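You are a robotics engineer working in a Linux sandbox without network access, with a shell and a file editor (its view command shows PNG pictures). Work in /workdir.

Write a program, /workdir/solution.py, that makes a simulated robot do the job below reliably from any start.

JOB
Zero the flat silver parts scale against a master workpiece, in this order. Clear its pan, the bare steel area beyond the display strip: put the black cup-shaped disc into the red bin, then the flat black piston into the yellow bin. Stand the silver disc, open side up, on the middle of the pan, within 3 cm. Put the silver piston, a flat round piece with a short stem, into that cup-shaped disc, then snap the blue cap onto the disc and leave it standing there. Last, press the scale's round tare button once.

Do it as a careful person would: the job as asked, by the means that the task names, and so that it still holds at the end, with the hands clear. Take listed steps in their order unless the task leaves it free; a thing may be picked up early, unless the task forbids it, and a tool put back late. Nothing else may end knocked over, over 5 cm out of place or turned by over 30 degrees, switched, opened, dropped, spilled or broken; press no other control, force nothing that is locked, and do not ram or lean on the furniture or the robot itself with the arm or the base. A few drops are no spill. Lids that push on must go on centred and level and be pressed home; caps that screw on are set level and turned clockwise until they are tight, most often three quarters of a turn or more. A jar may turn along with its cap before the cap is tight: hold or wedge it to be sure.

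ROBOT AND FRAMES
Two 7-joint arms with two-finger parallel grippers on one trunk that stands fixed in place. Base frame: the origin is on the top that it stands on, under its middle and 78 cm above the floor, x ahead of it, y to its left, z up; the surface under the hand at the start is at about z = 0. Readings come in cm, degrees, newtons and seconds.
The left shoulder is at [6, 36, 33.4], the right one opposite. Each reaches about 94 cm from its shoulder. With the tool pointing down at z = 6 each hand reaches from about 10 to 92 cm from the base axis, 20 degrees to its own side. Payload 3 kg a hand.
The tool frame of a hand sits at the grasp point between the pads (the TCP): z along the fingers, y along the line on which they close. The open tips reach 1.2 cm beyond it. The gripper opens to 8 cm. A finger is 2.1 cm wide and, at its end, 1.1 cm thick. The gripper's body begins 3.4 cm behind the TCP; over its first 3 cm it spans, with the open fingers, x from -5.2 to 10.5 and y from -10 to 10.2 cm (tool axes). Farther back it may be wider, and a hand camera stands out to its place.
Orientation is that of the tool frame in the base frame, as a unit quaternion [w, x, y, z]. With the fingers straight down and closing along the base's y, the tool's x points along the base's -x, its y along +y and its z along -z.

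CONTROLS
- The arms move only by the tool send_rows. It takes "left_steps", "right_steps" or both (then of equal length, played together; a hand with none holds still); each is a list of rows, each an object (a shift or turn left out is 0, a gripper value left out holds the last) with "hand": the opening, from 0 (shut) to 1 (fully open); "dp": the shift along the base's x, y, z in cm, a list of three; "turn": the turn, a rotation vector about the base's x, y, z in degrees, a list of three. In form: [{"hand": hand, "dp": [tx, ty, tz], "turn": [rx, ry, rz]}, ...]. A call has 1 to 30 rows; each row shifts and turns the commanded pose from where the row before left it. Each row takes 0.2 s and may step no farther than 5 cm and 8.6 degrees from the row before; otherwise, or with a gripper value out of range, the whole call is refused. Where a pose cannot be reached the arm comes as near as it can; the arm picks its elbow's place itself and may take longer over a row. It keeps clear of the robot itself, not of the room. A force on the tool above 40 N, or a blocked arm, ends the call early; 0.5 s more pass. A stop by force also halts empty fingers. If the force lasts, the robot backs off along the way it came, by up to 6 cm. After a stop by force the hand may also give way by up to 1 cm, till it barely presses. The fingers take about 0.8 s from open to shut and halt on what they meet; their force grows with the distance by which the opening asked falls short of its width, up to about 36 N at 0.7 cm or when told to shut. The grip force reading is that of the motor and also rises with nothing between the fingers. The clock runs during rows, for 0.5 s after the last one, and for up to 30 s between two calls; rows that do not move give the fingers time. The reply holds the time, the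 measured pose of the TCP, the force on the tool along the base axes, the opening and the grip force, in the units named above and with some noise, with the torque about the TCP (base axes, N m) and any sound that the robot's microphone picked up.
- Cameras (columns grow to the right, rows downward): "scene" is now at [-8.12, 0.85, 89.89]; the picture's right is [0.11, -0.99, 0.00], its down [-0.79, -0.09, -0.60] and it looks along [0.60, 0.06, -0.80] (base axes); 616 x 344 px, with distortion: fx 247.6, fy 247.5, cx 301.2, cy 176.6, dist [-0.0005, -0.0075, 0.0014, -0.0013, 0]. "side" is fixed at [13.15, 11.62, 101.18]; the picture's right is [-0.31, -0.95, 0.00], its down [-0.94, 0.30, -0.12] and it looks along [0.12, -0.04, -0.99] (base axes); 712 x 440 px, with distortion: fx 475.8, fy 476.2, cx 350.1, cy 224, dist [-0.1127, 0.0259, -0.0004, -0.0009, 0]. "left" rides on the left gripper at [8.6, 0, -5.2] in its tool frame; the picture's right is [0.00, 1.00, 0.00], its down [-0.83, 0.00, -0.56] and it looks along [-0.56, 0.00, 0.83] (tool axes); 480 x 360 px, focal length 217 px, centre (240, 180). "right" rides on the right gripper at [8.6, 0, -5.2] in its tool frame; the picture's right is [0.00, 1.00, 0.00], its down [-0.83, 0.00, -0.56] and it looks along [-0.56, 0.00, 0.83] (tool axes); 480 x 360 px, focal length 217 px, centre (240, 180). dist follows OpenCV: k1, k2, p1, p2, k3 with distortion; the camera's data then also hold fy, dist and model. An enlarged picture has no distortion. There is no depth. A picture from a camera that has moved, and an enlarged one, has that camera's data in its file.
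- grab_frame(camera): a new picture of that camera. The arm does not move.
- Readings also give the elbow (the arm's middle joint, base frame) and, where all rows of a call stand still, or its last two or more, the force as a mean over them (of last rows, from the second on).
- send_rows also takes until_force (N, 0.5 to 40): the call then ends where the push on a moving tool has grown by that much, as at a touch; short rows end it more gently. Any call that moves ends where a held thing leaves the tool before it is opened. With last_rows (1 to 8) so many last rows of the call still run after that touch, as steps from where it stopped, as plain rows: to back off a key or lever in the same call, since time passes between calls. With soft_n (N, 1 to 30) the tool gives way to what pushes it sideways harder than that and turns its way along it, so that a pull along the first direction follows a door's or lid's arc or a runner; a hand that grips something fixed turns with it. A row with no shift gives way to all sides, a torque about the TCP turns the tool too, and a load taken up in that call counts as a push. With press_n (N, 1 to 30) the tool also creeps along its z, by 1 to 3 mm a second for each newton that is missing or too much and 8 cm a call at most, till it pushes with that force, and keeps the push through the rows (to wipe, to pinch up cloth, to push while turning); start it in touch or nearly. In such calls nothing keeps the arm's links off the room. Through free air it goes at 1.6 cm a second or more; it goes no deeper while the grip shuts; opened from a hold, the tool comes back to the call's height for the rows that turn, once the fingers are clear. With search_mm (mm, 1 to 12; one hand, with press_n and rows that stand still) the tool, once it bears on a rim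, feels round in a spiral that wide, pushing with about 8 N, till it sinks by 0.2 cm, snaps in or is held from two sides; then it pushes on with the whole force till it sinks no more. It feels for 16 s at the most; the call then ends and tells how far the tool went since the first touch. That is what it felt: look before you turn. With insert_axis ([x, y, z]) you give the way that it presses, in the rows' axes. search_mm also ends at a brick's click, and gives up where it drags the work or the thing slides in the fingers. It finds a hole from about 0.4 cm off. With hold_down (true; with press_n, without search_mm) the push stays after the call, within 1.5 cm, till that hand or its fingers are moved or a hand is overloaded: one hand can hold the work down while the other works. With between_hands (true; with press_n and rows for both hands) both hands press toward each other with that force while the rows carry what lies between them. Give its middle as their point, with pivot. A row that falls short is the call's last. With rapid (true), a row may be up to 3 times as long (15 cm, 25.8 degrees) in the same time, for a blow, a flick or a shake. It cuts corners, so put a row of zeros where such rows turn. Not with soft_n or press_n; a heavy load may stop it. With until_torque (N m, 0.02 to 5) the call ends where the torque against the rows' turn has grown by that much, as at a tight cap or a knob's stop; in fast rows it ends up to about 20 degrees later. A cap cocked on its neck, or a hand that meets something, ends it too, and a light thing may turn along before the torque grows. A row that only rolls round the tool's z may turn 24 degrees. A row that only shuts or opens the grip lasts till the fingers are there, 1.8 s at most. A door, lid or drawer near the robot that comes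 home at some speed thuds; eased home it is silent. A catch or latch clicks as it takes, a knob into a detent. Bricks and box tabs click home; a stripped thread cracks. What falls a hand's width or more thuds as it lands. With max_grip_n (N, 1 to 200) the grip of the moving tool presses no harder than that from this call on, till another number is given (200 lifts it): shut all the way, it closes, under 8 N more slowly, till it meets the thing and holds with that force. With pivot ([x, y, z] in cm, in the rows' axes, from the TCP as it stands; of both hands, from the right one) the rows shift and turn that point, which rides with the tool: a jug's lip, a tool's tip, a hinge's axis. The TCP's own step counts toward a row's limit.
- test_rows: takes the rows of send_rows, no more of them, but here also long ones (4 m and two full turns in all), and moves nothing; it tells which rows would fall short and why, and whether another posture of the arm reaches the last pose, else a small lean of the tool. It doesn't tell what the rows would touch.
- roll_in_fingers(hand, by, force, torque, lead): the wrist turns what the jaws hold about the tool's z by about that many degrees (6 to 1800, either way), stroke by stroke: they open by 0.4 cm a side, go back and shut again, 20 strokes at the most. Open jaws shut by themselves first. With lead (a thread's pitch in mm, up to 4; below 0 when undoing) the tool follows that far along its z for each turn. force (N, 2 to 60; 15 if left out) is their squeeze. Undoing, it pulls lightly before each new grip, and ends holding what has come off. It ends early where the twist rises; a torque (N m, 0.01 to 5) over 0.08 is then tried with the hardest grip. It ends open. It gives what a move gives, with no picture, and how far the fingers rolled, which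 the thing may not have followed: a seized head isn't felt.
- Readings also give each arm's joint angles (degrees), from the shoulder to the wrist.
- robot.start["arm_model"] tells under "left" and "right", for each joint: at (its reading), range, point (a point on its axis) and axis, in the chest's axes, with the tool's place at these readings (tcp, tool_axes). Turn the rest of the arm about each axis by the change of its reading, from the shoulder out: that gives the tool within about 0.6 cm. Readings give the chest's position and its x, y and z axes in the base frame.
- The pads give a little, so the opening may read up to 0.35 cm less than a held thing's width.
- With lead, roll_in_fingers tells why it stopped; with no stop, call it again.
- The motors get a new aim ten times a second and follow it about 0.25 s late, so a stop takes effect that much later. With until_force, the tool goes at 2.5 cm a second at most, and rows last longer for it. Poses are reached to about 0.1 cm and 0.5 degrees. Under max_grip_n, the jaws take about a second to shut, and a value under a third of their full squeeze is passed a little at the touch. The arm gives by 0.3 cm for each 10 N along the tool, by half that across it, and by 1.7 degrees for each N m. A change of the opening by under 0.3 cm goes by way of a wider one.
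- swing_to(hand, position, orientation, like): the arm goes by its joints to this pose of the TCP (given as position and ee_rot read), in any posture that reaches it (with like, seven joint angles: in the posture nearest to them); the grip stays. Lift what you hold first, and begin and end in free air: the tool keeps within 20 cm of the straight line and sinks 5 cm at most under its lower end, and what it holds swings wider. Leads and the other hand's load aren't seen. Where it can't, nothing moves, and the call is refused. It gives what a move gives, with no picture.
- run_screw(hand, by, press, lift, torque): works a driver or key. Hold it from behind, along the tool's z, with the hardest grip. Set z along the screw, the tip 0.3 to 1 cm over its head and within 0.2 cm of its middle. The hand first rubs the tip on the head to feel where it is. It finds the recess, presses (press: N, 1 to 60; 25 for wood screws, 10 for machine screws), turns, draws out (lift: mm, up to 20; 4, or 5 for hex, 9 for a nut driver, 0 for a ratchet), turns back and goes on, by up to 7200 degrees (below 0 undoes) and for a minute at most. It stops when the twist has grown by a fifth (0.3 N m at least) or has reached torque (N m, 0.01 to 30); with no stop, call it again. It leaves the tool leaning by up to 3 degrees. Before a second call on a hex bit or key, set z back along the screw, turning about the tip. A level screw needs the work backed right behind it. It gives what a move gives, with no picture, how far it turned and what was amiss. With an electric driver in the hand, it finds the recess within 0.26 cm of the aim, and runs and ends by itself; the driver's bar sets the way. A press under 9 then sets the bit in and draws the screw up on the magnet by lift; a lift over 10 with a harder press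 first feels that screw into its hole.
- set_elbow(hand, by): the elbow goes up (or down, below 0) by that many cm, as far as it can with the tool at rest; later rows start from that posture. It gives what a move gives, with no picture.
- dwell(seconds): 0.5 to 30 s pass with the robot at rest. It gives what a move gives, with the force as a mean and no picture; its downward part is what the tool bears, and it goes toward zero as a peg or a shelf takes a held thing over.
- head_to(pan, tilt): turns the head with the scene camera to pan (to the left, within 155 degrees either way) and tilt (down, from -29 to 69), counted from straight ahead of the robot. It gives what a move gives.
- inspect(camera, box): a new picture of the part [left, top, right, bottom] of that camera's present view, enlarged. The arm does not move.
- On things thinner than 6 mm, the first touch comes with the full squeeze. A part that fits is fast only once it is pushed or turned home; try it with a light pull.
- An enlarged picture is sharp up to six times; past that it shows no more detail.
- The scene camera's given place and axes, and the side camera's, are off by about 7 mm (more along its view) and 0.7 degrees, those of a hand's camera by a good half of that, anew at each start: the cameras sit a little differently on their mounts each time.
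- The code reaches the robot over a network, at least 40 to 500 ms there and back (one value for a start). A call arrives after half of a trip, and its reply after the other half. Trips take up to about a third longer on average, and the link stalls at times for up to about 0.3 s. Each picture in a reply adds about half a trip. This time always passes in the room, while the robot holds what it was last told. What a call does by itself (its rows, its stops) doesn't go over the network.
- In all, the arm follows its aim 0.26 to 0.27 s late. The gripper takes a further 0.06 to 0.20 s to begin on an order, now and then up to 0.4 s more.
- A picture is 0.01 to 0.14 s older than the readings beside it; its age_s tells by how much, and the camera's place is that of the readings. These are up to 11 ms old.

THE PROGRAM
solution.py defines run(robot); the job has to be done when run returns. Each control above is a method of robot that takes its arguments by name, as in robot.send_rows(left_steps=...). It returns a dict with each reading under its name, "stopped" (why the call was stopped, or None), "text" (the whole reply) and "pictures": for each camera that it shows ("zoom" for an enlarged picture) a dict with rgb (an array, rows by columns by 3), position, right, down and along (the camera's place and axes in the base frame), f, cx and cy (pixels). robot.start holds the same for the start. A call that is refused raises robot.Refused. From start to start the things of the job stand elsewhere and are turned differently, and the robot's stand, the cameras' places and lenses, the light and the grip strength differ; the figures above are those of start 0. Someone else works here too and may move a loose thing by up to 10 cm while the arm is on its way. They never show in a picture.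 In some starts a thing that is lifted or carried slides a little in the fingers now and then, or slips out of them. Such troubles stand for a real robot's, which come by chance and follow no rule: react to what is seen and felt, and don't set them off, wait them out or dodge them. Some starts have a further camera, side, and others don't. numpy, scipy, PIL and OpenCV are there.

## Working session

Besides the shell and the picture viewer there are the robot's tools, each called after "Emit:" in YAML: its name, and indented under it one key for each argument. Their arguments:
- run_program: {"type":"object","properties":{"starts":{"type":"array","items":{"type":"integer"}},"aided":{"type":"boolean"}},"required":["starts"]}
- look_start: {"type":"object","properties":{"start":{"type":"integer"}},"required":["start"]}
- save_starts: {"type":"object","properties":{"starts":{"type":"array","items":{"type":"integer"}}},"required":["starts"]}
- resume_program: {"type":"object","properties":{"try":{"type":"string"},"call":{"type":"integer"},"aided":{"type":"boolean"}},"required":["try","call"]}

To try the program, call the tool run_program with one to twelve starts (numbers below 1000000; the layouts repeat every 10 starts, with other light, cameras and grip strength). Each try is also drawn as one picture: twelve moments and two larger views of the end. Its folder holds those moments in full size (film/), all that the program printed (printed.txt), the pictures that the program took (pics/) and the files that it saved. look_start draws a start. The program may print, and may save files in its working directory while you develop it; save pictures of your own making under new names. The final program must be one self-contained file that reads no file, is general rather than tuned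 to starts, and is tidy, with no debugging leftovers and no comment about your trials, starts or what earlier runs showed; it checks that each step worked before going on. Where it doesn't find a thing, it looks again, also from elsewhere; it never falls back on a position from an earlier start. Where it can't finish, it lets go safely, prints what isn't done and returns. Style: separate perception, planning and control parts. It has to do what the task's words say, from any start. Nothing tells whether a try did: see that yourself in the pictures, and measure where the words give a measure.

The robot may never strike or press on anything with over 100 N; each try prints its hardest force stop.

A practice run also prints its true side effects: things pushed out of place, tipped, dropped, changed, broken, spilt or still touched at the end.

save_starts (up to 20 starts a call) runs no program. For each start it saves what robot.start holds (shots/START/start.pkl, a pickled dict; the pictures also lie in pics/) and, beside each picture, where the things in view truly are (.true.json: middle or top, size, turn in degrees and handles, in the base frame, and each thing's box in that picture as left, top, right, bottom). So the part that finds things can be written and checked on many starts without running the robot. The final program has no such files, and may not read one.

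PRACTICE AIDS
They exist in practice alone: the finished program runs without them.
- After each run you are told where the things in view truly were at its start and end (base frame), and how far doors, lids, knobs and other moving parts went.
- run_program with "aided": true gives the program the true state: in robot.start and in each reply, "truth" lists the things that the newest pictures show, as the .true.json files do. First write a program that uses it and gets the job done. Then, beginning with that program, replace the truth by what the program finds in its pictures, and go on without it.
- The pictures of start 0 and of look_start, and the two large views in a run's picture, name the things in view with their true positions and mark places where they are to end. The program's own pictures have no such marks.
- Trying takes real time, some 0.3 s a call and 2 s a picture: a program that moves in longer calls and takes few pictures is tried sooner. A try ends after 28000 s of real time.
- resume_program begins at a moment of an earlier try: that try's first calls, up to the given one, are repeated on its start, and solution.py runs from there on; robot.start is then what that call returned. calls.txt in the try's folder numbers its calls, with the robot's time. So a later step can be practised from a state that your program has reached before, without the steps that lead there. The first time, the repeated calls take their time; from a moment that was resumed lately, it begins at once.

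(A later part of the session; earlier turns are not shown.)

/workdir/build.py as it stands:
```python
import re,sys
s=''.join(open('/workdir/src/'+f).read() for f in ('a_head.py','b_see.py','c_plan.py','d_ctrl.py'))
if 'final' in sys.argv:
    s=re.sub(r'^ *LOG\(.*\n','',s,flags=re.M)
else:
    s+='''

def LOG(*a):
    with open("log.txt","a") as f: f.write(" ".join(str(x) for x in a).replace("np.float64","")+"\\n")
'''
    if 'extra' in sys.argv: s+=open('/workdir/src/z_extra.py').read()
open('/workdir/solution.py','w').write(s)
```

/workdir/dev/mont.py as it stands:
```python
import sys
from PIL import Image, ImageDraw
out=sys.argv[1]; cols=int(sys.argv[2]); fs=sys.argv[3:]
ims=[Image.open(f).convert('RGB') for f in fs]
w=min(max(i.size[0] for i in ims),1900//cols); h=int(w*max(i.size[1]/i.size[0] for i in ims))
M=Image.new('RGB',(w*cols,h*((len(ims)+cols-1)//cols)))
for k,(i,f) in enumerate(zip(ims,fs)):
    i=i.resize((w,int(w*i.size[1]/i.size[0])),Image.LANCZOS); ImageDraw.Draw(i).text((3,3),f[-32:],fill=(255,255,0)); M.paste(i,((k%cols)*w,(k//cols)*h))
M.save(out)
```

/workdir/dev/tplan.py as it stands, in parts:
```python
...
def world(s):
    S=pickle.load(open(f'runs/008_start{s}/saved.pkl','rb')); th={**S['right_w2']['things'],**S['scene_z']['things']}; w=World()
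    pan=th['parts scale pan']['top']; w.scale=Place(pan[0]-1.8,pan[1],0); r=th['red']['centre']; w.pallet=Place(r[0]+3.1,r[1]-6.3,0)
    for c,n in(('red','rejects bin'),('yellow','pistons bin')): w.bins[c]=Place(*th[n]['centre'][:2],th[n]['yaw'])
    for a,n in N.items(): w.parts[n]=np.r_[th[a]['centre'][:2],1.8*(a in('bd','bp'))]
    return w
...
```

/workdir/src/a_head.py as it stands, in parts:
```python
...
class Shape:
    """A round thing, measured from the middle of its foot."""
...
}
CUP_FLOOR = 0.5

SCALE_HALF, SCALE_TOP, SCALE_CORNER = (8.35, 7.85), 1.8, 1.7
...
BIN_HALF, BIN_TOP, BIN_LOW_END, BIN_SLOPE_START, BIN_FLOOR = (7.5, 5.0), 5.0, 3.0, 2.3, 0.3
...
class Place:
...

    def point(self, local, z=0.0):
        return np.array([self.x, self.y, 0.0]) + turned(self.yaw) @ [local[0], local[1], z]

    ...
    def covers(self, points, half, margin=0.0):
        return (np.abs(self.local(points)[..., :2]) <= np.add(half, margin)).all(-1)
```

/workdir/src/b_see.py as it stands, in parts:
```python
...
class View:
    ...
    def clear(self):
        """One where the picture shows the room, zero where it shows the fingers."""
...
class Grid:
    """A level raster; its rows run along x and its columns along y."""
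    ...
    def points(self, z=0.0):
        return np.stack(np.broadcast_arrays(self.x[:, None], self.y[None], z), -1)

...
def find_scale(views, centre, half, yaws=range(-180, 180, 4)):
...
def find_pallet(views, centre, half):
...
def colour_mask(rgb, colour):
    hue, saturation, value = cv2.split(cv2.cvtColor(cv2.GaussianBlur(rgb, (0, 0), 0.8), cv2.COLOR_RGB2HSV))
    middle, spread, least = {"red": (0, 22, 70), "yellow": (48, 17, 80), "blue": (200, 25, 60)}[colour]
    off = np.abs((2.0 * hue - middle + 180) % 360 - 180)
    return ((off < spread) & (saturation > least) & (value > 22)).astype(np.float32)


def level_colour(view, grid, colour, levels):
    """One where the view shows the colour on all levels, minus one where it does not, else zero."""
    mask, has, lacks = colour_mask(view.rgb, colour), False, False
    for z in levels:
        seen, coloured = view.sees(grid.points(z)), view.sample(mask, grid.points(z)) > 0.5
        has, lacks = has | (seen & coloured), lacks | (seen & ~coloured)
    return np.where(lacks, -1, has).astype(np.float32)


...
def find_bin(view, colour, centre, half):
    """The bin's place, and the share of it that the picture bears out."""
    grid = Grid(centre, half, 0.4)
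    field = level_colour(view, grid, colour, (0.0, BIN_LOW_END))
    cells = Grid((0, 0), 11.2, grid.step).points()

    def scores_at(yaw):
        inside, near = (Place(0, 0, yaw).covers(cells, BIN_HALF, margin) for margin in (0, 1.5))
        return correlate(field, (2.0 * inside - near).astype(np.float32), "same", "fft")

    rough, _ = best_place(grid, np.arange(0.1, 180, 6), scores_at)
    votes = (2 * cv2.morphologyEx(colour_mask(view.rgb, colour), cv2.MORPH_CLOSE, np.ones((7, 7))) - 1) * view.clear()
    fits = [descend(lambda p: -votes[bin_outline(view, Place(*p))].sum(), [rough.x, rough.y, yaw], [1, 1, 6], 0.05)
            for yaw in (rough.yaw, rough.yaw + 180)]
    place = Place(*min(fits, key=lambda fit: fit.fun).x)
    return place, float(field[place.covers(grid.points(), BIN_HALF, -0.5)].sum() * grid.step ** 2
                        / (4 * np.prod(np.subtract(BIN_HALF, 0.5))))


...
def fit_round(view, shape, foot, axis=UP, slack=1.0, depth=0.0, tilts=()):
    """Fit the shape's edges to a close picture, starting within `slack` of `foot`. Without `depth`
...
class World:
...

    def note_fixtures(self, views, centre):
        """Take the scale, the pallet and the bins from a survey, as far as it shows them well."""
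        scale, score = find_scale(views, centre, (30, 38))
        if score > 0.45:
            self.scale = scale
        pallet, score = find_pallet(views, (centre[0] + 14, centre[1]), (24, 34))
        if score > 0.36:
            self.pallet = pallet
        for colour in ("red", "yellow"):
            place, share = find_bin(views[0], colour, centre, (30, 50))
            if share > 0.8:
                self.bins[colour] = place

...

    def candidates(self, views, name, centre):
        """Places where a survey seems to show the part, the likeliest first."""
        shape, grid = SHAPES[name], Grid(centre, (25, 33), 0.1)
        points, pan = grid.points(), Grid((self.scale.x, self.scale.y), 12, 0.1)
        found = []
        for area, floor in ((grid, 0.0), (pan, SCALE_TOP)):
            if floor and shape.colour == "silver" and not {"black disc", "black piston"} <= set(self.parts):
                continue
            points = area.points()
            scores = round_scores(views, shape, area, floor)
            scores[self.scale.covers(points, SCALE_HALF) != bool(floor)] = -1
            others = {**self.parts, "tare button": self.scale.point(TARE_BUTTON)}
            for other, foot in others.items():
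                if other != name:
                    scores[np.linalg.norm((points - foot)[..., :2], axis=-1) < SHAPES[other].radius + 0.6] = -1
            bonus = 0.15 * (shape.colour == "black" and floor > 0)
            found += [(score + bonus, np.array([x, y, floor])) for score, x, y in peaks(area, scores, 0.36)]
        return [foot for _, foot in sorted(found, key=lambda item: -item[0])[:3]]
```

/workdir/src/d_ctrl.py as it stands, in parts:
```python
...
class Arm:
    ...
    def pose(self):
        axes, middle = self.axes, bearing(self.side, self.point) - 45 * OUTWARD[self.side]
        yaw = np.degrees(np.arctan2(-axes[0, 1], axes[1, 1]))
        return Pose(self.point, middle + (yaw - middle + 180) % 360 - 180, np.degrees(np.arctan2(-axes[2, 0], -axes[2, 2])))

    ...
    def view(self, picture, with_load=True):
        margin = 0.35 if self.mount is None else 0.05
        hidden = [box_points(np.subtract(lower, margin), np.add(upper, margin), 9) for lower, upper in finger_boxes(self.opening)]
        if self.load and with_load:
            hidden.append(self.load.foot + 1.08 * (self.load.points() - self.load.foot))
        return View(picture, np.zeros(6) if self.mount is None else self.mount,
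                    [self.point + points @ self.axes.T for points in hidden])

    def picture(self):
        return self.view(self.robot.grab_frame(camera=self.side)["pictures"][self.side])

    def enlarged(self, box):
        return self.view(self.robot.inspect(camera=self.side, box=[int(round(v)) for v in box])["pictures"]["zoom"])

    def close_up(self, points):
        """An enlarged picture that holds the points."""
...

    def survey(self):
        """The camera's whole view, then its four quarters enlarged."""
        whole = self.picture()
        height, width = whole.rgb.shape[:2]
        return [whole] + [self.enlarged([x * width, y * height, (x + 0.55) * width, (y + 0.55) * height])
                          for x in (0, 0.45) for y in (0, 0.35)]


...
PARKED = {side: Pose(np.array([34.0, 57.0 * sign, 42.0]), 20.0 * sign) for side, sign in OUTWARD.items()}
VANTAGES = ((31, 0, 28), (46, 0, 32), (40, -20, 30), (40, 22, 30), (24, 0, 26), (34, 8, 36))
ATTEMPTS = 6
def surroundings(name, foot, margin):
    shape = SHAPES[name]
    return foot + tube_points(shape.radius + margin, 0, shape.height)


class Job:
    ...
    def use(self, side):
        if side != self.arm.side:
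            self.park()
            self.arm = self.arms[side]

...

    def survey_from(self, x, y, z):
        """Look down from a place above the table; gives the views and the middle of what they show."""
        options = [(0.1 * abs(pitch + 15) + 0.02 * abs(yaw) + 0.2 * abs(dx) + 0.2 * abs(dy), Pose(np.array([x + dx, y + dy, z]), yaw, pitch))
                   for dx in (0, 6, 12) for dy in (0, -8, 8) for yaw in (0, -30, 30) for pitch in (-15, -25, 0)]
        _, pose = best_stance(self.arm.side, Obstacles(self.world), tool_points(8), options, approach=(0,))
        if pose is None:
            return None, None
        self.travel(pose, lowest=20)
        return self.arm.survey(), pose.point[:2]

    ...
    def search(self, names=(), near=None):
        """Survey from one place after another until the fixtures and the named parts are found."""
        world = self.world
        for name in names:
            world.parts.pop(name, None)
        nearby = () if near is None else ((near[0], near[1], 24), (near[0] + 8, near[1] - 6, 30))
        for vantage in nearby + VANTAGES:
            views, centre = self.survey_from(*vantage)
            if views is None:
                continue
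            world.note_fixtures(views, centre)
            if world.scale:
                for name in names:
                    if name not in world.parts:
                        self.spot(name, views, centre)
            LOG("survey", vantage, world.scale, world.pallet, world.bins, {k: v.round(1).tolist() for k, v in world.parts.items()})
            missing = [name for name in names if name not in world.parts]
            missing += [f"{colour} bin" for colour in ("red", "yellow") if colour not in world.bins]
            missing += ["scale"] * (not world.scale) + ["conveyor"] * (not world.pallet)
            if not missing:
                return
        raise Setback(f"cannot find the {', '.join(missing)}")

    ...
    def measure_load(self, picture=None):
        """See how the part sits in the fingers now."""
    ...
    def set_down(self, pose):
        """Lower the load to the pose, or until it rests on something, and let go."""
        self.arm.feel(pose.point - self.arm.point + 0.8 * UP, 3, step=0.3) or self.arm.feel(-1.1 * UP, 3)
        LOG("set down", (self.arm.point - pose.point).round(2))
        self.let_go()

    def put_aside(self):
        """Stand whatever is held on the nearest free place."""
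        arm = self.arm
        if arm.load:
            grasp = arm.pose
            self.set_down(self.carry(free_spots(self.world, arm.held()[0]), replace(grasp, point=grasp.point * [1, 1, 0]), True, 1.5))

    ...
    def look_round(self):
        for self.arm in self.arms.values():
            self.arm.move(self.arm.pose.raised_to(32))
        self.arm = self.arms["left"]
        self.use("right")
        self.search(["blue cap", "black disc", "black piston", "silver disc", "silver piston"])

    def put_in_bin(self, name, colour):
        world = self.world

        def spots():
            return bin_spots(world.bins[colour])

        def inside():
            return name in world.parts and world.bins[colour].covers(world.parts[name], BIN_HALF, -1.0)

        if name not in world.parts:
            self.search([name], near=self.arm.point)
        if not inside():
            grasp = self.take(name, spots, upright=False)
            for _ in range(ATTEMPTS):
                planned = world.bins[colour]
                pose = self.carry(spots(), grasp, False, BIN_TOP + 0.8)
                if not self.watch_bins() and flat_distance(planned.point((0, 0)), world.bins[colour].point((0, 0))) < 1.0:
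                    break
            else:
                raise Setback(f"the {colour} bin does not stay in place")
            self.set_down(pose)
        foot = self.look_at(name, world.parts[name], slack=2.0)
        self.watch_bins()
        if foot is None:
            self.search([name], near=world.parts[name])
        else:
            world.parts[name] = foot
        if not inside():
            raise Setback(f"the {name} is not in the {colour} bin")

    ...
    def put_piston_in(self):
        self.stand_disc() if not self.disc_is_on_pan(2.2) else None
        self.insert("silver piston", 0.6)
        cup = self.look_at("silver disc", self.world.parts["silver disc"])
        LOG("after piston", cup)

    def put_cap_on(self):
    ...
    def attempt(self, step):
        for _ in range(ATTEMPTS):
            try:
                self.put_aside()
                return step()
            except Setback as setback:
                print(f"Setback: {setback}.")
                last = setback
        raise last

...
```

Emit:
run_program:
  starts: [0]

```text
start 0: the program crashed; ended at 211 s after 126 calls; force stops 0; side effects: none; picture: runs/009_start0/film.png
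truly, at the start (base frame, cm): disc middle [30.8, 6.7, 2.9], turned -151.0 degrees; rejects bin middle [39.5, 31.0, 2.5], turned -84.0 degrees; piston middle [36.3, 13.3, 2.6], turned -117.0 degrees; pistons bin middle [49.5, -13.6, 2.5], turned 88.0 degrees; disc middle [25.3, 22.3, 1.3], turned 169.0 degrees; parts scale pan top [33.3, 10.2, 1.8], turned -90.0 degrees; piston middle [48.0, 10.4, 0.8], turned -123.0 degrees; parts scale tare button middle [25.3, 5.0, 1.9], slid to -0.0 (shut 0.0, open 0.2); pallet plate middle [59.5, 9.8, 13.0], turned 0.0 degrees; disc middle [56.4, 16.1, 16.1], turned 0.0 degrees; emergency stop middle [49.0, 44.9, 8.1], slid to 0.0 (shut 0.0, open 0.8); conveyor start button middle [43.2, 48.8, 6.0], slid to -0.0 (shut 0.0, open 0.4); conveyor stop button middle [43.2, 44.9, 6.0], slid to -0.0 (shut 0.0, open 0.4); belt speed dial middle [44.1, 53.5, 6.4], turned to 0.0 degrees (shut -45.0, open 45.0); main switch middle [49.6, 60.3, 6.4], turned to 90.0 degrees (shut 0.0, open 90.0); pallet gate middle [47.1, 70.0, 13.5], slid to 0.0 (shut 0.0, open 2.4)
truly, at the end (base frame, cm): disc middle [40.3, 31.7, 1.4], turned 179.0 degrees; rejects bin middle [39.5, 31.0, 2.5], turned -84.0 degrees; piston middle [35.7, 7.2, 2.6], turned -118.0 degrees; pistons bin middle [49.5, -13.6, 2.5], turned 88.0 degrees; disc middle [25.3, 22.3, 1.3], turned 169.0 degrees; parts scale pan top [33.3, 10.2, 1.8], turned -90.0 degrees; piston middle [48.0, 10.4, 0.8], turned -123.0 degrees; parts scale tare button middle [25.3, 5.0, 1.9], slid to -0.0 (shut 0.0, open 0.2); disc middle [56.4, 16.1, 16.1], turned 0.0 degrees; pallet plate middle [59.5, 9.8, 13.0], turned 0.0 degrees; pallet gate middle [47.1, 70.0, 13.5], slid to 0.0 (shut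 0.0, open 2.4); parts scale middle [31.5, 10.2, 0.9], turned -90.0 degrees; belt speed dial middle [44.1, 53.5, 6.4], turned to 0.0 degrees (shut -45.0, open 45.0); destination switch middle [44.3, 60.3, 6.4], turned to -45.0 degrees (shut -45.0, open 45.0); cap middle [42.0, -1.8, 0.4], turned 0.0 degrees; conveyor start button middle [43.2, 48.8, 6.0], slid to -0.0 (shut 0.0, open 0.4)
truly, parts that move: parts scale tare button slides from 0 (shut) to 2 (open) mm: -0 at the start, -0 to -0 on the way, -0 at the end; emergency stop slides from 0 (shut) to 8 (open) mm: 0 at the start, 0 to 0 on the way, 0 at the end; conveyor start button slides from 0 (shut) to 4 (open) mm: -0 at the start, -0 to -0 on the way, -0 at the end; conveyor stop button slides from 0 (shut) to 4 (open) mm: -0 at the start, -0 to -0 on the way, -0 at the end; belt speed dial turns from -45 (shut) to 45 (open) degrees: 0 at the start, 0 to 0 on the way, 0 at the end; main switch turns from 0 (shut) to 90 (open) degrees: 90 at the start, 90 to 90 on the way, 90 at the end; pallet gate slides from 0 (shut) to 24 (open) mm: 0 at the start, 0 to 0 on the way, 0 at the end; destination switch turns from -45 (shut) to 45 (open) degrees: -45 at the start, -45 to -45 on the way, -45 at the end
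Setback: cannot find the red bin.
Traceback (most recent call last):
  File "solution.py", line 1338, in run
    Job(robot).run()
    ~~~~~~~~~~~~~~^^
  File "solution.py", line 1327, in run
    self.attempt(step)
    ~~~~~~~~~~~~^^^^^^
  File "solution.py", line 1311, in attempt
    return step()
  File "solution.py", line 1319, in <lambda>
    ("put the black disc into the red bin", lambda: self.put_in_bin("black disc", "red")),
                                                    ~~~~~~~~~~~~~~~^^^^^^^^^^^^^^^^^^^^^
  File "solution.py", line 1192, in put_in_bin
    if not inside():
           ~~~~~~^^
  File "solution.py", line 1188, in inside
    return name in world.parts and world.bins[colour].covers(world.parts[name], BIN_HALF, -1.0)
                                   ~~~~~~~~~~^^^^^^^^
KeyError: 'red'
```

```bash
cd /workdir; wc -l solution.py src/*; ls runs/009_start0; cut -c1-330 runs/009_start0/log.txt; ls runs/009_start0/pics | grep png | tr '\n' ' '
```

```text
  1342 solution.py
   116 src/a_head.py
   424 src/b_see.py
   275 src/c_plan.py
   523 src/d_ctrl.py
  2680 total
calls.txt
film
film.png
log.txt
pics
printed.txt
solution.py
sight blue cap [42.3 -1.7  0. ] -> [42.27 -1.64  0.1 ] 0.72
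sight black disc [31.05  6.75  1.8 ] -> [31.06  6.76  1.91] 0.79
sight black piston [36.45 13.25  1.8 ] -> [36.22 13.05  2.6 ] 0.74
sight silver disc [25.4 22.2  0. ] -> [25.5  22.39 -0.11] 0.67
sight silver piston [48.2 10.5  0. ] -> [48.68 10.77 -0.6 ] 0.62
survey (31, 0, 28) Place(x=(31.750000000000185), y=(10.25000000000001), yaw=(0.0)) None {'red': Place(x=(39.70532216163294), y=(31.25813367084077), yaw=(276.18027211488845))} {'blue cap': [42.3, -1.6, 0.0], 'black disc': [31.1, 6.8, 1.8], 'black piston': [36.5, 13.4, 1.8], 'silver disc': [25.5, 22.3, 0.0], 'silver piston': [48.3
survey (46, 0, 32) Place(x=(31.750000000000185), y=(10.150000000000011), yaw=(0.0)) None {'red': Place(x=(39.60054565407832), y=(31.14945149787195), yaw=(276.28601830437856)), 'yellow': Place(x=(49.93037315802667), y=(-13.512650210950639), yaw=(90.0061258842085))} {'blue cap': [42.3, -1.6, 0.0], 'black disc': [31.1, 6.8, 1.8], '
survey (40, -20, 30) Place(x=(31.650000000000183), y=(10.200000000000012), yaw=(0.0)) None {'red': Place(x=(39.60054565407832), y=(31.14945149787195), yaw=(276.28601830437856)), 'yellow': Place(x=(49.7355437200902), y=(-13.55375519842499), yaw=(89.83052735219482))} {'blue cap': [42.3, -1.6, 0.0], 'black disc': [31.1, 6.8, 1.8], 
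survey (40, 22, 30) Place(x=(31.900000000000183), y=(10.300000000000011), yaw=(1.0)) None {'red': Place(x=(39.82384149247784), y=(31.10017581410927), yaw=(276.5305874384804)), 'yellow': Place(x=(50.06576415352418), y=(-14.966585227196592), yaw=(89.84564972949138))} {'blue cap': [42.3, -1.6, 0.0], 'black disc': [31.1, 6.8, 1.8], 
survey (24, 0, 26) Place(x=(31.750000000000185), y=(10.25000000000001), yaw=(0.0)) None {'red': Place(x=(39.78622519572849), y=(31.25339841770565), yaw=(276.7402028419111)), 'yellow': Place(x=(50.06576415352418), y=(-14.966585227196592), yaw=(89.84564972949138))} {'blue cap': [42.3, -1.6, 0.0], 'black disc': [31.1, 6.8, 1.8], 'b
survey (34, 8, 36) Place(x=(31.850000000000186), y=(10.25000000000001), yaw=(0.0)) Place(x=(59.75), y=(10.0), yaw=0) {'red': Place(x=(39.792033228187975), y=(31.499382808701323), yaw=(276.7325900240985)), 'yellow': Place(x=(50.12288235511453), y=(-13.409847802060508), yaw=(88.893220944056))} {'blue cap': [42.3, -1.6, 0.0], 'blac
plan black disc right Pose(point=array([31.08284009,  6.78047935,  3.78694717]), yaw=(60.0), pitch=5)
calibrated right [ 0.03 -0.14 -0.15] [ 0.05 -0.26  0.27] [0.06 0.11 0.22 0.04 0.27 0.17 0.03]
sight black disc [31.08  6.78  1.8 ] -> [30.87  6.68  1.82] 0.65
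sight black disc [30.87  6.69  1.8 ] -> [30.88  6.71  1.82] 0.71
gripped black disc 3.92 [ 0.07 -0.01 -0.05]
set down [-0.05  0.13 -0.17]
sight black disc [39.75 31.63  0.3 ] -> [40.42 31.66  0.3 ] 0.7
bin gone red
survey ((39.595682986496826), (31.192335497976046), 24) Place(x=(31.59568298649701), y=(10.242335497976057), yaw=(0.0)) Place(x=(59.75), y=(10.0), yaw=0) {'yellow': Place(x=(50.12288235511453), y=(-13.409847802060508), yaw=(88.893220944056))} {'blue cap': [42.3, -1.6, 0.0], 'black piston': [36.5, 13.4, 1.8], 'silver disc': [25.5
survey ((47.595682986496826), (25.192335497976046), 30) Place(x=(31.59568298649701), y=(10.242335497976057), yaw=(0.0)) Place(x=(59.595682986496826), y=(9.692335497976046), yaw=0) {'yellow': Place(x=(49.676249253976636), y=(-14.730216735828687), yaw=(89.34082892862712))} {'blue cap': [42.3, -1.6, 0.0], 'black piston': [36.5, 13.
survey (31, 0, 28) Place(x=(31.550000000000182), y=(10.100000000000012), yaw=(0.0)) Place(x=(59.595682986496826), y=(9.692335497976046), yaw=0) {'yellow': Place(x=(49.676249253976636), y=(-14.730216735828687), yaw=(89.34082892862712))} {'blue cap': [42.3, -1.6, 0.0], 'black piston': [36.5, 13.4, 1.8], 'silver disc': [25.5, 22.3,
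survey (46, 0, 32) Place(x=(31.550000000000182), y=(10.100000000000012), yaw=(0.0)) Place(x=(59.5), y=(9.75), yaw=0) {'yellow': Place(x=(49.691041870430396), y=(-13.72714407523544), yaw=(89.21503597946517))} {'blue cap': [42.3, -1.6, 0.0], 'black piston': [36.5, 13.4, 1.8], 'silver disc': [25.5, 22.3, 0.0], 'silver piston': [48.
survey (40, -20, 30) Place(x=(31.650000000000183), y=(10.100000000000012), yaw=(-1.0)) Place(x=(59.5), y=(9.75), yaw=0) {'yellow': Place(x=(49.62992615265058), y=(-13.802868986959897), yaw=(87.39876785649946))} {'blue cap': [42.3, -1.6, 0.0], 'black piston': [36.5, 13.4, 1.8], 'silver disc': [25.5, 22.3, 0.0], 'silver piston': [
survey (40, 22, 30) Place(x=(31.550000000000182), y=(10.25000000000001), yaw=(1.0)) Place(x=(59.5), y=(9.75), yaw=0) {'yellow': Place(x=(49.65949289258644), y=(-14.894136393992738), yaw=(89.58377820519279))} {'blue cap': [42.3, -1.6, 0.0], 'black piston': [36.5, 13.4, 1.8], 'silver disc': [25.5, 22.3, 0.0], 'silver piston': [48.
survey (24, 0, 26) Place(x=(31.550000000000182), y=(10.150000000000011), yaw=(0.0)) Place(x=(59.5), y=(9.75), yaw=0) {'yellow': Place(x=(49.65949289258644), y=(-14.894136393992738), yaw=(89.58377820519279))} {'blue cap': [42.3, -1.6, 0.0], 'black piston': [36.5, 13.4, 1.8], 'silver disc': [25.5, 22.3, 0.0], 'silver piston': [48.
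survey (34, 8, 36) Place(x=(31.650000000000183), y=(10.150000000000011), yaw=(0.0)) Place(x=(59.75), y=(9.75), yaw=0) {'yellow': Place(x=(49.738704779400464), y=(-13.841064252654633), yaw=(89.59785341461956))} {'blue cap': [42.3, -1.6, 0.0], 'black piston': [36.5, 13.4, 1.8], 'silver disc': [25.5, 22.3, 0.0], 'silver piston': [4
000_left.png 000_right.png 000_scene.png 000_side.png 006_right.png 007_zoom.png 008_zoom.png 009_zoom.png 010_zoom.png 012_zoom.png 013_zoom.png 015_zoom.png 016_zoom.png 017_zoom.png 020_right.png 021_zoom.png 022_zoom.png 023_zoom.png 024_zoom.png 027_right.png 028_zoom.png 029_zoom.png 030_zoom.png 031_zoom.png 034_right.png 035_zoom.png 036_zoom.png 037_zoom.png 038_zoom.png 041_right.png 042_zoom.png 043_zoom.png 044_zoom.png 045_zoom.png 048_right.png 049_zoom.png 050_zoom.png 051_zoom.png 052_zoom.png 056_zoom.png 059_zoom.png 061_zoom.png 064_zoom.png 067_zoom.png 069_zoom.png 072_zoom.png 076_right.png 077_zoom.png 080_zoom.png 087_right.png 094_zoom.png 095_right.png 098_right.png 099_zoom.png 100_zoom.png 101_zoom.png 102_zoom.png 104_right.png 105_zoom.png 106_zoom.png 107_zoom.png 108_zoom.png 111_right.png 112_zoom.png 113_zoom.png 114_zoom.png 115_zoom.png 117_right.png 118_zoom.png 119_zoom.png 120_zoom.png 121_zoom.png 124_right.png 125_zoom.png 126_zoom.png 127_zoom.png 128_zoom.png 130_right.png 131_zoom.png 132_zoom.png 133_zoom.png 134_zoom.png 137_right.png 138_zoom.png 139_zoom.png 140_zoom.png 141_zoom.png 143_right.png 144_zoom.png 145_zoom.png 146_zoom.png 147_zoom.png 
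```

```bash
cd /workdir/runs/009_start0/pics; python ../../../dev/mont.py /workdir/dev/m.png 3 020_right.png 034_right.png 087_right.png 095_right.png 098_right.png 104_right.png
```

```text
(no output)
```

View /workdir/dev/m.png

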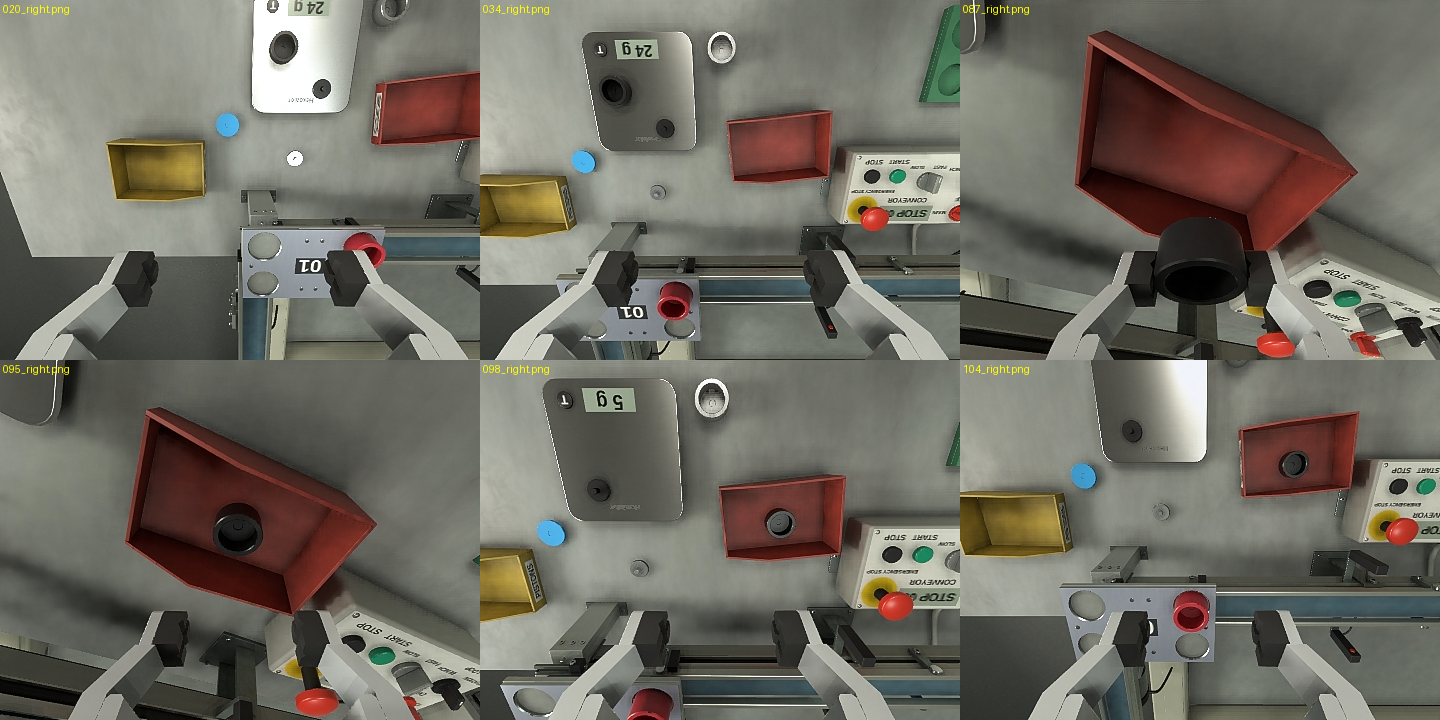

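```bash
cd /workdir; python - <<'E'
s=open('src/b_see.py').read()
s=s.replace('''    return ((off < spread) & (saturation > least) & (value > 22)).astype(np.float32)
''','''    return ((off < spread) & (saturation > least) & (value > 22)).astype(np.float32)


def filled(mask):
    """The mask without its gaps and holes."""
    closed = cv2.morphologyEx(mask, cv2.MORPH_CLOSE, np.ones((7, 7))).astype(np.uint8)
    outlines, _ = cv2.findContours(closed, cv2.RETR_EXTERNAL, cv2.CHAIN_APPROX_SIMPLE)
    return cv2.drawContours(closed, outlines, -1, 1, cv2.FILLED).astype(np.float32)
''')
s=s.replace("mask, has, lacks = colour_mask(view.rgb, colour), False, False","mask, has, lacks = filled(colour_mask(view.rgb, colour)), False, False")
s=s.replace("votes = (2 * cv2.morphologyEx(colour_mask(view.rgb, colour), cv2.MORPH_CLOSE, np.ones((7, 7))) - 1) * view.clear()","votes = (2 * filled(colour_mask(view.rgb, colour)) - 1) * view.clear()")
a=s.index("    def note_fixtures("); b=s.index("    def candidates(")
s=s[:a]+'''    def missing(self):
        known = {"scale": self.scale, "conveyor": self.pallet,
                 "red bin": self.bins.get("red"), "yellow bin": self.bins.get("yellow")}
        return [name for name, place in known.items() if place is None]

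    def note_fixtures(self, views, centre):
        """Take the scale, the pallet and the bins from a survey, as far as it shows them well."""
        scale, score = find_scale(views, centre, (30, 38))
        if score > (0.55 if self.scale else 0.45):
            self.scale = scale
        if not self.pallet:
            pallet, score = find_pallet(views, (centre[0] + 10, centre[1]), (26, 34))
            LOG("pallet", pallet, round(score, 2))
            self.pallet = pallet if score > 0.36 else None
        for colour in ("red", "yellow"):
            place, share = find_bin(views[0], colour, centre, (30, 50))
            if share > (0.95 if colour in self.bins else 0.8):
                self.bins[colour] = place

    def follow_bins(self, view):
        """Keep up with the bins in a passing view. Gives the colours of those that have left their place."""
        gone = []
        for colour, old in self.bins.items():
            grid = Grid((old.x, old.y), 9, 0.4)
            there = level_colour(view, grid, colour, (0.0, BIN_LOW_END))[old.covers(grid.points(), BIN_HALF, -1.2)]
            if np.mean(there != 0) > 0.15:
                place, share = find_bin(view, colour, (old.x, old.y), 21)
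                LOG("follow", colour, place, round(share, 2), np.mean(there < 0).round(2))
                if share > 0.9:
                    self.bins[colour] = place
                elif np.mean(there < 0) > 0.2:
                    gone.append(colour)
        return gone

'''+s[b:]
s=s.replace("        points, pan = grid.points(), Grid((self.scale.x, self.scale.y), 12, 0.1)\n        found = []","        pan, found = Grid((self.scale.x, self.scale.y), 12, 0.1), []")
open('src/b_see.py','w').write(s)

s=open('src/a_head.py').read()
s=s.replace('''CUP_FLOOR = 0.5
''','''# The silver disc with the silver piston down on its floor; the edges are the piston's.
SEATED_PISTON = Shape("silver", ((1.5, 2.0, 0, 2.5), (0, 1.43, 0, 1.1), (0, 0.4, 0, 2.1)),
                      ((1.365, 1.1), (1.425, 1.035), (0.335, 2.1), (0.4, 2.02)), (), (0.3, 2.1), least_score=0.4)
CAP_SEAT = 2.1      # the height of the cap's foot over the disc's when it is on
''')
s=s.replace('''    def point(self, local, z=0.0):''','''    def __repr__(self): return f"({self.x:.1f},{self.y:.1f},{self.yaw:.0f})"  # LOG

    def point(self, local, z=0.0):''')
open('src/a_head.py','w').write(s)

s=open('src/d_ctrl.py').read()
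s=s.replace('''    def survey(self):
        """The camera's whole view, then its four quarters enlarged."""
        whole = self.picture()
        height, width = whole.rgb.shape[:2]
        return [whole] + [self.enlarged([x * width, y * height, (x + 0.55) * width, (y + 0.55) * height])
                          for x in (0, 0.45) for y in (0, 0.35)]''','''    def survey(self, in_detail):
        """The camera's whole view and, in detail, its four quarters enlarged."""
        whole = self.picture()
        height, width = whole.rgb.shape[:2]
        return [whole] + [self.enlarged([x * width, y * height, (x + 0.55) * width, (y + 0.55) * height])
                          for x in (0, 0.45) for y in (0, 0.35) if in_detail]''')
s=s.replace("VANTAGES = ((31, 0, 28), (46, 0, 32), (40, -20, 30), (40, 22, 30), (24, 0, 26), (34, 8, 36))","VANTAGES = ((31, 0, 28), (53, 4, 36), (38, 20, 30), (38, -18, 30), (24, 0, 26), (40, 4, 38), (60, -6, 38))")
s=s.replace("def survey_from(self, x, y, z):","def survey_from(self, x, y, z, in_detail):").replace("return self.arm.survey(), pose.point[:2]","return self.arm.survey(in_detail), pose.point[:2]")
s=s.replace("views, centre = self.survey_from(*vantage)","views, centre = self.survey_from(*vantage, in_detail=not set(names) <= set(world.parts))")
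s=s.replace('''            missing = [name for name in names if name not in world.parts]
            missing += [f"{colour} bin" for colour in ("red", "yellow") if colour not in world.bins]
            missing += ["scale"] * (not world.scale) + ["conveyor"] * (not world.pallet)
''','''            missing = [name for name in names if name not in world.parts] + world.missing()
''')
s=s.replace('''                self.put_aside()
                return step()''','''                self.put_aside()
                if self.world.scale and self.world.missing():
                    self.search()
                return step()''')
s=s.replace('''            self.set_down(pose)
        foot = self.look_at''','''            LOG("binload", self.measure_load())
            self.set_down(pose)
        foot = self.look_at''')
s=s.replace('''        LOG("after piston", cup)
''','''        view = self.arm.close_up(surroundings("silver disc", cup, 0.3))
        LOG("after piston", cup, fit_round(view, SEATED_PISTON, cup, slack=0.15))
''')
s=s.replace('''        self.arm = self.arms["left"]
        self.use("right")''','''        self.arm = self.arms["left"]
        self.use("right")''')
open('src/d_ctrl.py','w').write(s)
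s=open('build.py').read()
s=s.replace("s=re.sub(r'^ *LOG\\(.*\\n','',s,flags=re.M)","s=re.sub(r'^ *LOG\\(.*\\n','',s,flags=re.M); s=re.sub(r'^.*# LOG\\n\\n?','',s,flags=re.M)")
open('build.py','w').write(s)
E
python build.py; python -c "import solution"
```

```text
(no output)
```

Emit:
run_program:
  starts: [0]

```text
start 0: the program ran to its end; ended at 331 s after 151 calls; force stops 1, the hardest at 40 N; side effects: none; picture: runs/010_start0/film.png
truly, at the start (base frame, cm): disc middle [30.8, 6.7, 2.9], turned -151.0 degrees; rejects bin middle [39.5, 31.0, 2.5], turned -84.0 degrees; piston middle [36.3, 13.3, 2.6], turned -117.0 degrees; pistons bin middle [49.5, -13.6, 2.5], turned 88.0 degrees; disc middle [25.3, 22.3, 1.3], turned 169.0 degrees; parts scale pan top [33.3, 10.2, 1.8], turned -90.0 degrees; piston middle [48.0, 10.4, 0.8], turned -123.0 degrees; parts scale tare button middle [25.3, 5.0, 1.9], slid to -0.0 (shut 0.0, open 0.2); pallet plate middle [59.5, 9.8, 13.0], turned 0.0 degrees; disc middle [56.4, 16.1, 16.1], turned 0.0 degrees; emergency stop middle [49.0, 44.9, 8.1], slid to 0.0 (shut 0.0, open 0.8); conveyor start button middle [43.2, 48.8, 6.0], slid to -0.0 (shut 0.0, open 0.4); conveyor stop button middle [43.2, 44.9, 6.0], slid to -0.0 (shut 0.0, open 0.4); belt speed dial middle [44.1, 53.5, 6.4], turned to 0.0 degrees (shut -45.0, open 45.0); main switch middle [49.6, 60.3, 6.4], turned to 90.0 degrees (shut 0.0, open 90.0); pallet gate middle [47.1, 70.0, 13.5], slid to 0.0 (shut 0.0, open 2.4)
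truly, at the end (base frame, cm): disc middle [39.3, 30.9, 1.4], turned 178.0 degrees; rejects bin middle [39.5, 31.0, 2.5], turned -84.0 degrees; piston middle [50.1, -13.5, 1.1], turned -146.0 degrees; pistons bin middle [49.5, -13.6, 2.5], turned 88.0 degrees; disc middle [33.2, 10.5, 3.1], turned 166.0 degrees; parts scale pan top [32.9, 10.2, 1.8], turned -93.0 degrees; piston middle [33.2, 10.4, 3.1], turned -127.0 degrees; parts scale tare button middle [24.6, 5.5, 1.9], slid to -0.0 (shut 0.0, open 0.2); pallet gate middle [47.1, 70.0, 13.5], slid to 0.0 (shut 0.0, open 2.4); belt speed dial middle [44.1, 53.5, 6.4], turned to 0.0 degrees (shut -45.0, open 45.0); destination switch middle [44.3, 60.3, 6.4], turned to -45.0 degrees (shut -45.0, open 45.0); conveyor start button middle [43.2, 48.8, 6.0], slid to -0.0 (shut 0.0, open 0.4); main switch middle [49.6, 60.3, 6.4], turned to 90.0 degrees (shut 0.0, open 90.0); emergency stop middle [49.0, 44.9, 8.1], slid to 0.0 (shut 0.0, open 0.8); conveyor stop button middle [43.2, 44.9, 6.0], slid to -0.0 (shut 0.0, open 0.4); press lever middle [43.5, 95.5, 32.0], turned to -0.0 degrees (shut 0.0, open 90.0)
truly, parts that move: parts scale tare button slides from 0 (shut) to 2 (open) mm: -0 at the start, -0 to 0.8 on the way, -0 at the end; emergency stop slides from 0 (shut) to 8 (open) mm: 0 at the start, 0 to 0 on the way, 0 at the end; conveyor start button slides from 0 (shut) to 4 (open) mm: -0 at the start, -0 to -0 on the way, -0 at the end; conveyor stop button slides from 0 (shut) to 4 (open) mm: -0 at the start, -0 to -0 on the way, -0 at the end; belt speed dial turns from -45 (shut) to 45 (open) degrees: 0 at the start, 0 to 0 on the way, 0 at the end; main switch turns from 0 (shut) to 90 (open)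 degrees: 90 at the start, 90 to 90 on the way, 90 at the end; pallet gate slides from 0 (shut) to 24 (open) mm: 0 at the start, 0 to 0 on the way, 0 at the end; destination switch turns from -45 (shut) to 45 (open) degrees: -45 at the start, -45 to -45 on the way, -45 at the end
```

```bash
cd /workdir; cut -c1-200 runs/010_start0/log.txt
```

```text
pallet (29.2,12.2,-6) 0.19
sight blue cap [42.3 -1.7  0. ] -> [42.3  -1.66  0.05] 0.72
sight black disc [31.05  6.75  1.8 ] -> [31.07  6.76  1.86] 0.79
sight black piston [36.45 13.25  1.8 ] -> [36.22 13.04  2.61] 0.74
sight silver disc [25.5 22.2  0. ] -> [25.5  22.38 -0.11] 0.67
sight silver piston [48.2 10.5  0. ] -> [48.67 10.75 -0.59] 0.63
survey (31, 0, 28) (31.8,10.3,0) None {'red': (39.7,31.3,276)} {'blue cap': [42.3, -1.7, 0.0], 'black disc': [31.1, 6.8, 1.8], 'black piston': [36.5, 13.4, 1.8], 'silver disc': [25.5, 22.3, 0.0], 'sil
pallet (59.8,9.8,0) 0.58
survey (53, 4, 36) (31.8,10.3,0) (59.8,9.8,0) {'red': (39.7,31.1,277), 'yellow': (49.9,-13.5,90)} {'blue cap': [42.3, -1.7, 0.0], 'black disc': [31.1, 6.8, 1.8], 'black piston': [36.5, 13.4, 1.8], 'si
plan black disc right Pose(point=array([31.08179274,  6.77051598,  3.78694717]), yaw=(60.0), pitch=5)
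calibrated right [-0.04 -0.1  -0.13] [0.17 0.   0.03] [0.02 0.07 0.08 0.15 0.15 0.16 0.1 ]
follow red (39.3,31.1,278) 0.92 0.0
sight black disc [31.08  6.77  1.8 ] -> [30.88  6.69  1.8 ] 0.65
sight black disc [30.88  6.69  1.8 ] -> [30.9   6.73  1.79] 0.73
gripped black disc 3.9 [-0.05 -0.03 -0.07]
follow red (39.6,31.2,276) 1.0 0.0
load black disc [-0.054 -0.011 -0.041] 0.7 0.59
binload True
set down [ 0.04 -0.15 -0.17]
sight black disc [39.41 30.94  0.3 ] -> [39.43 30.89  0.3 ] 0.74
follow red (39.6,31.2,277) 1.0 0.0
plan black piston right Pose(point=array([36.52404785, 13.37568184,  3.77      ]), yaw=(60.0), pitch=0)
follow red (41.8,31.1,9) 0.18 0.04
sight black piston [36.52 13.38  1.8 ] -> [36.38 13.29  1.82] 0.58
sight black piston [36.38 13.29  1.8 ] -> [36.41 13.34  1.73] 0.58
gripped black piston 0.66 [-0.11  0.07  0.03]
follow yellow (49.6,-13.6,89) 0.95 0.0
load black piston [-0.275 -0.024  0.116] 1.1 0.6
binload True
set down [ 0.12 -0.01 -0.02]
sight black piston [ 50.33 -13.41   0.3 ] -> [ 50.15 -13.53   0.34] 0.67
follow yellow (49.6,-13.6,89) 0.99 0.0
plan silver disc right Pose(point=array([25.49456426, 22.30875938,  2.        ]), yaw=(60.0), pitch=0)
follow red (39.8,37.3,67) 0.7 0.0
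sight silver disc [25.49 22.31  0.  ] -> [ 2.540e+01  2.233e+01 -2.000e-02] 0.6
sight silver disc [25.4  22.31  0.  ] -> [25.38 22.32 -0.  ] 0.61
gripped silver disc 3.9 [ 0.   -0.01  0.03]
set down [0.01 0.1  0.01]
sight silver disc [33.55 10.35  1.8 ] -> [33.62 10.34  1.75] 0.76
plan silver piston right Pose(point=array([48.2589889 , 10.57165983,  2.05694717]), yaw=(0.0), pitch=5)
sight silver piston [48.26 10.57  0.  ] -> [48.13 10.39 -0.06] 0.61
sight silver piston [48.09 10.4   0.  ] -> [ 4.815e+01  1.042e+01 -3.000e-02] 0.62
gripped silver piston 0.66 [0.1  0.02 0.02]
load silver piston [-0.176  0.023  0.096] 0.8 0.65
cup [0.058 0.019 0.003] 0.63
above [-0.013 -0.065  0.407]
peck (0, 0) [-0.033  0.115 -0.093] [0.6, 0.0, -0.2]
load silver piston [-0.005  0.001  0.042] 0.0 0.64
cup [ 0.013 -0.005 -0.021] 0.65
above [0.015 0.076 0.569]
peck (0, 0) [ 0.075  0.036 -0.131] [0.0, -0.3, 0.0]
load silver piston [ 0.019 -0.012 -0.007] 0.6 0.64
cup [-0.04   0.013 -0.015] 0.64
above [-0.076 -0.036  0.519]
peck ((0.06), (0.0)) [ 0.164 -0.056 -0.491] [0.1, 0.1, 0.7]
sight silver disc [33.64 10.34  1.8 ] -> [33.66 10.28  1.82] 0.54
after piston [33.67139742 10.27751166  1.8       ] Sighting(foot=array([33.66456876, 10.26720454,  1.8       ]), axis=array([0., 0., 1.]), score=(0.6041848535155135))
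plan blue cap right Pose(point=array([42.32329878, -1.66195833,  1.63694717]), yaw=(100.0), pitch=-5)
follow red (52.2,34.9,50) 0.0 0.15
follow yellow (52.2,-11.8,-2) 0.32 0.0
sight blue cap [42.32 -1.66  0.  ] -> [42.1  -1.79  0.05] 0.73
sight blue cap [42.1  -1.77  0.  ] -> [42.08 -1.79 -0.  ] 0.73
gripped blue cap 3.81 [ 0.02 -0.11 -0.03]
load blue cap [-0.019 -0.091  0.025] 0.1 0.68
cup [ 0.007 -0.036 -0.028] 0.58
above [ 0.008 -0.052  0.551]
peck (0, 0) [-0.032  0.058 -0.349] [-0.1, -0.7, 0.0]
sight blue cap [33.65 10.3   3.9 ] -> [33.63 10.32  3.9 ] 0.74
pressed [ 0.14  0.02 -0.02] [0.6, 1.1, 2.0] ['heard: snap']
sight tare button [25.55  5.05  1.8 ] -> [25.4   5.1   1.68] 0.74
tare stopped in row 13 (right hand): the force on the tool passed its limit at 40 N (the readings are from after the stop); the commanded pose is now the measured one ['heard: click'] [ 0.03 -0.02 -0.
zero True
```

```bash
cd /workdir/runs/010_start0; tail -16 calls.txt | cut -c1-260; tail -2 log.txt; ls pics | grep png | tail -4; python ../../dev/mont.py /workdir/dev/m.png 2 $(ls pics/*.png | tail -3) film/11*
```

```text
136 292.2 s send_rows
137 295.5 s send_rows
138 299.8 s send_rows
139 301.4 s send_rows
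140 303.1 s send_rows
141 306.7 s send_rows
142 306.8 s inspect
143 309.2 s send_rows
144 310.9 s send_rows
145 312.2 s send_rows
146 315.4 s send_rows
147 317.1 s send_rows
148 320.7 s send_rows
149 320.8 s inspect
150 327.6 s send_rows
151 331.3 s send_rows
tare stopped in row 13 (right hand): the force on the tool passed its limit at 40 N (the readings are from after the stop); the commanded pose is now the measured one ['heard: click'] [ 0.03 -0.02 -0.15]
zero True
155_zoom.png
163_zoom.png
171_zoom.png
179_zoom.png
```

View /workdir/dev/m.png

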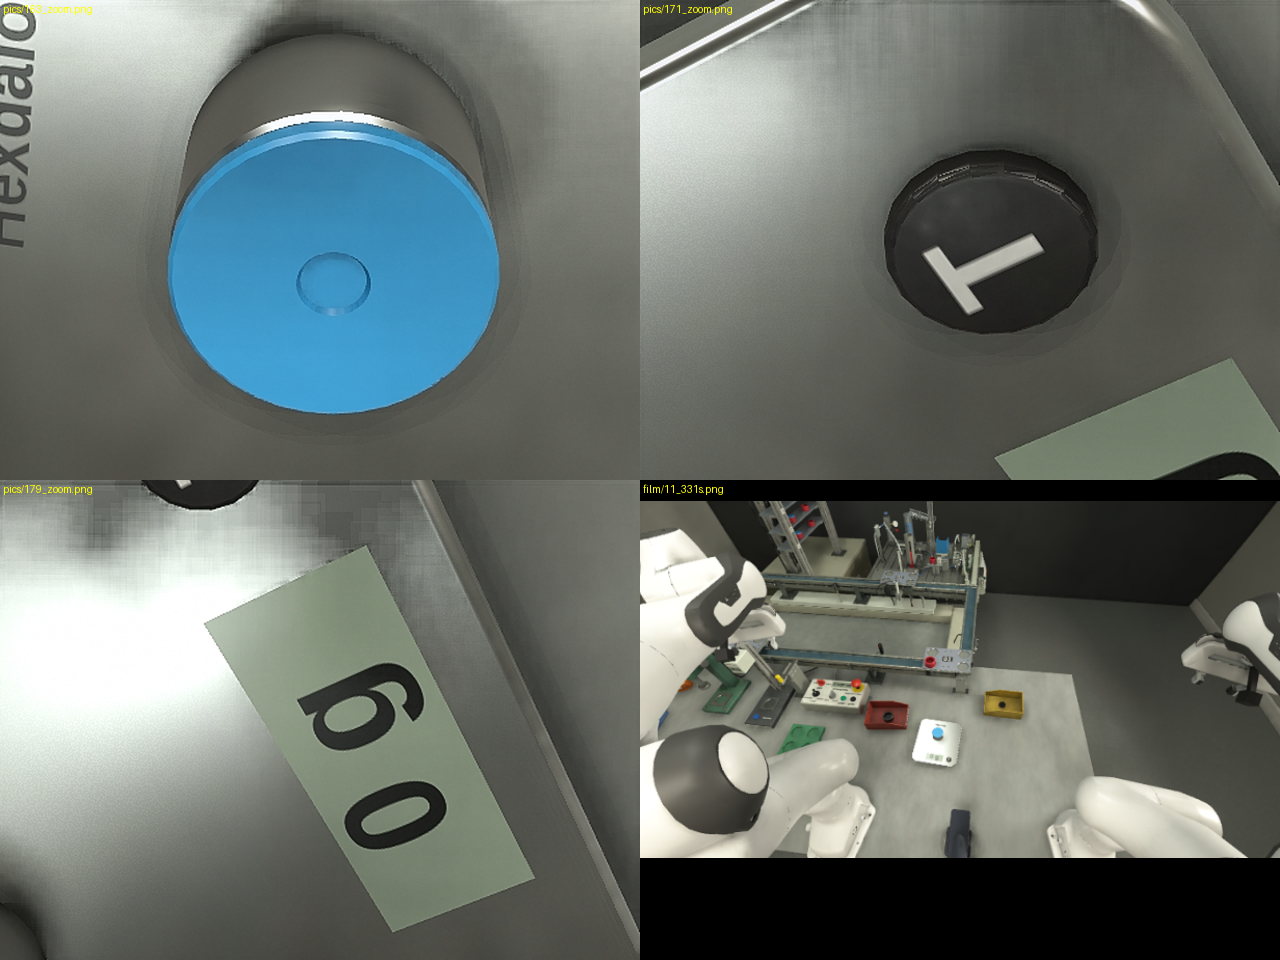

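```bash
cd /workdir; cat > solution.py <<'E'
import numpy as np
def show(r,tag):
    print(tag,r['right_position'],r['right_wrist_force'],r['clock'],r['stopped'],[l for l in r['text'].split('\n') if l.startswith('heard')])
def run(robot):
    show(robot.start,'start')
    z0=robot.start['right_position'][2]
    def back(r):
        r=robot.send_rows(right_steps=[dict(dp=[0,0,z0-r['right_position'][2]]),{}]); show(r,'  back')
    r=robot.send_rows(right_steps=[dict(dp=[0,0,-.1])]*15,until_force=4.5); show(r,'A'); back(r)
    r=robot.send_rows(right_steps=[dict(dp=[0,0,-.05])]*28,until_force=4.5); show(r,'B'); back(r)
    r=robot.send_rows(right_steps=[dict(dp=[0,0,-.05])]*28+[dict(dp=[0,0,.3])]*2,until_force=4.5,last_rows=2); show(r,'C'); back(r)
    r=robot.send_rows(right_steps=[dict(dp=[0,0,-.05])]*28+[dict(dp=[0,0,.3])]*2,until_force=3,last_rows=2); show(r,'D'); back(r)
    r=robot.send_rows(right_steps=[dict(dp=[0,0,-.1])]*15+[dict(dp=[0,0,.3])]*2,until_force=4.5,last_rows=2); show(r,'E'); back(r)
    r=robot.send_rows(right_steps=[dict(dp=[0,0,-.6]),{}]); show(r,'F')
    for k in range(9):
        r=robot.send_rows(right_steps=[dict(dp=[0,0,-.06]),{},{}]); show(r,'F')
E
```

```text
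(no output)
```

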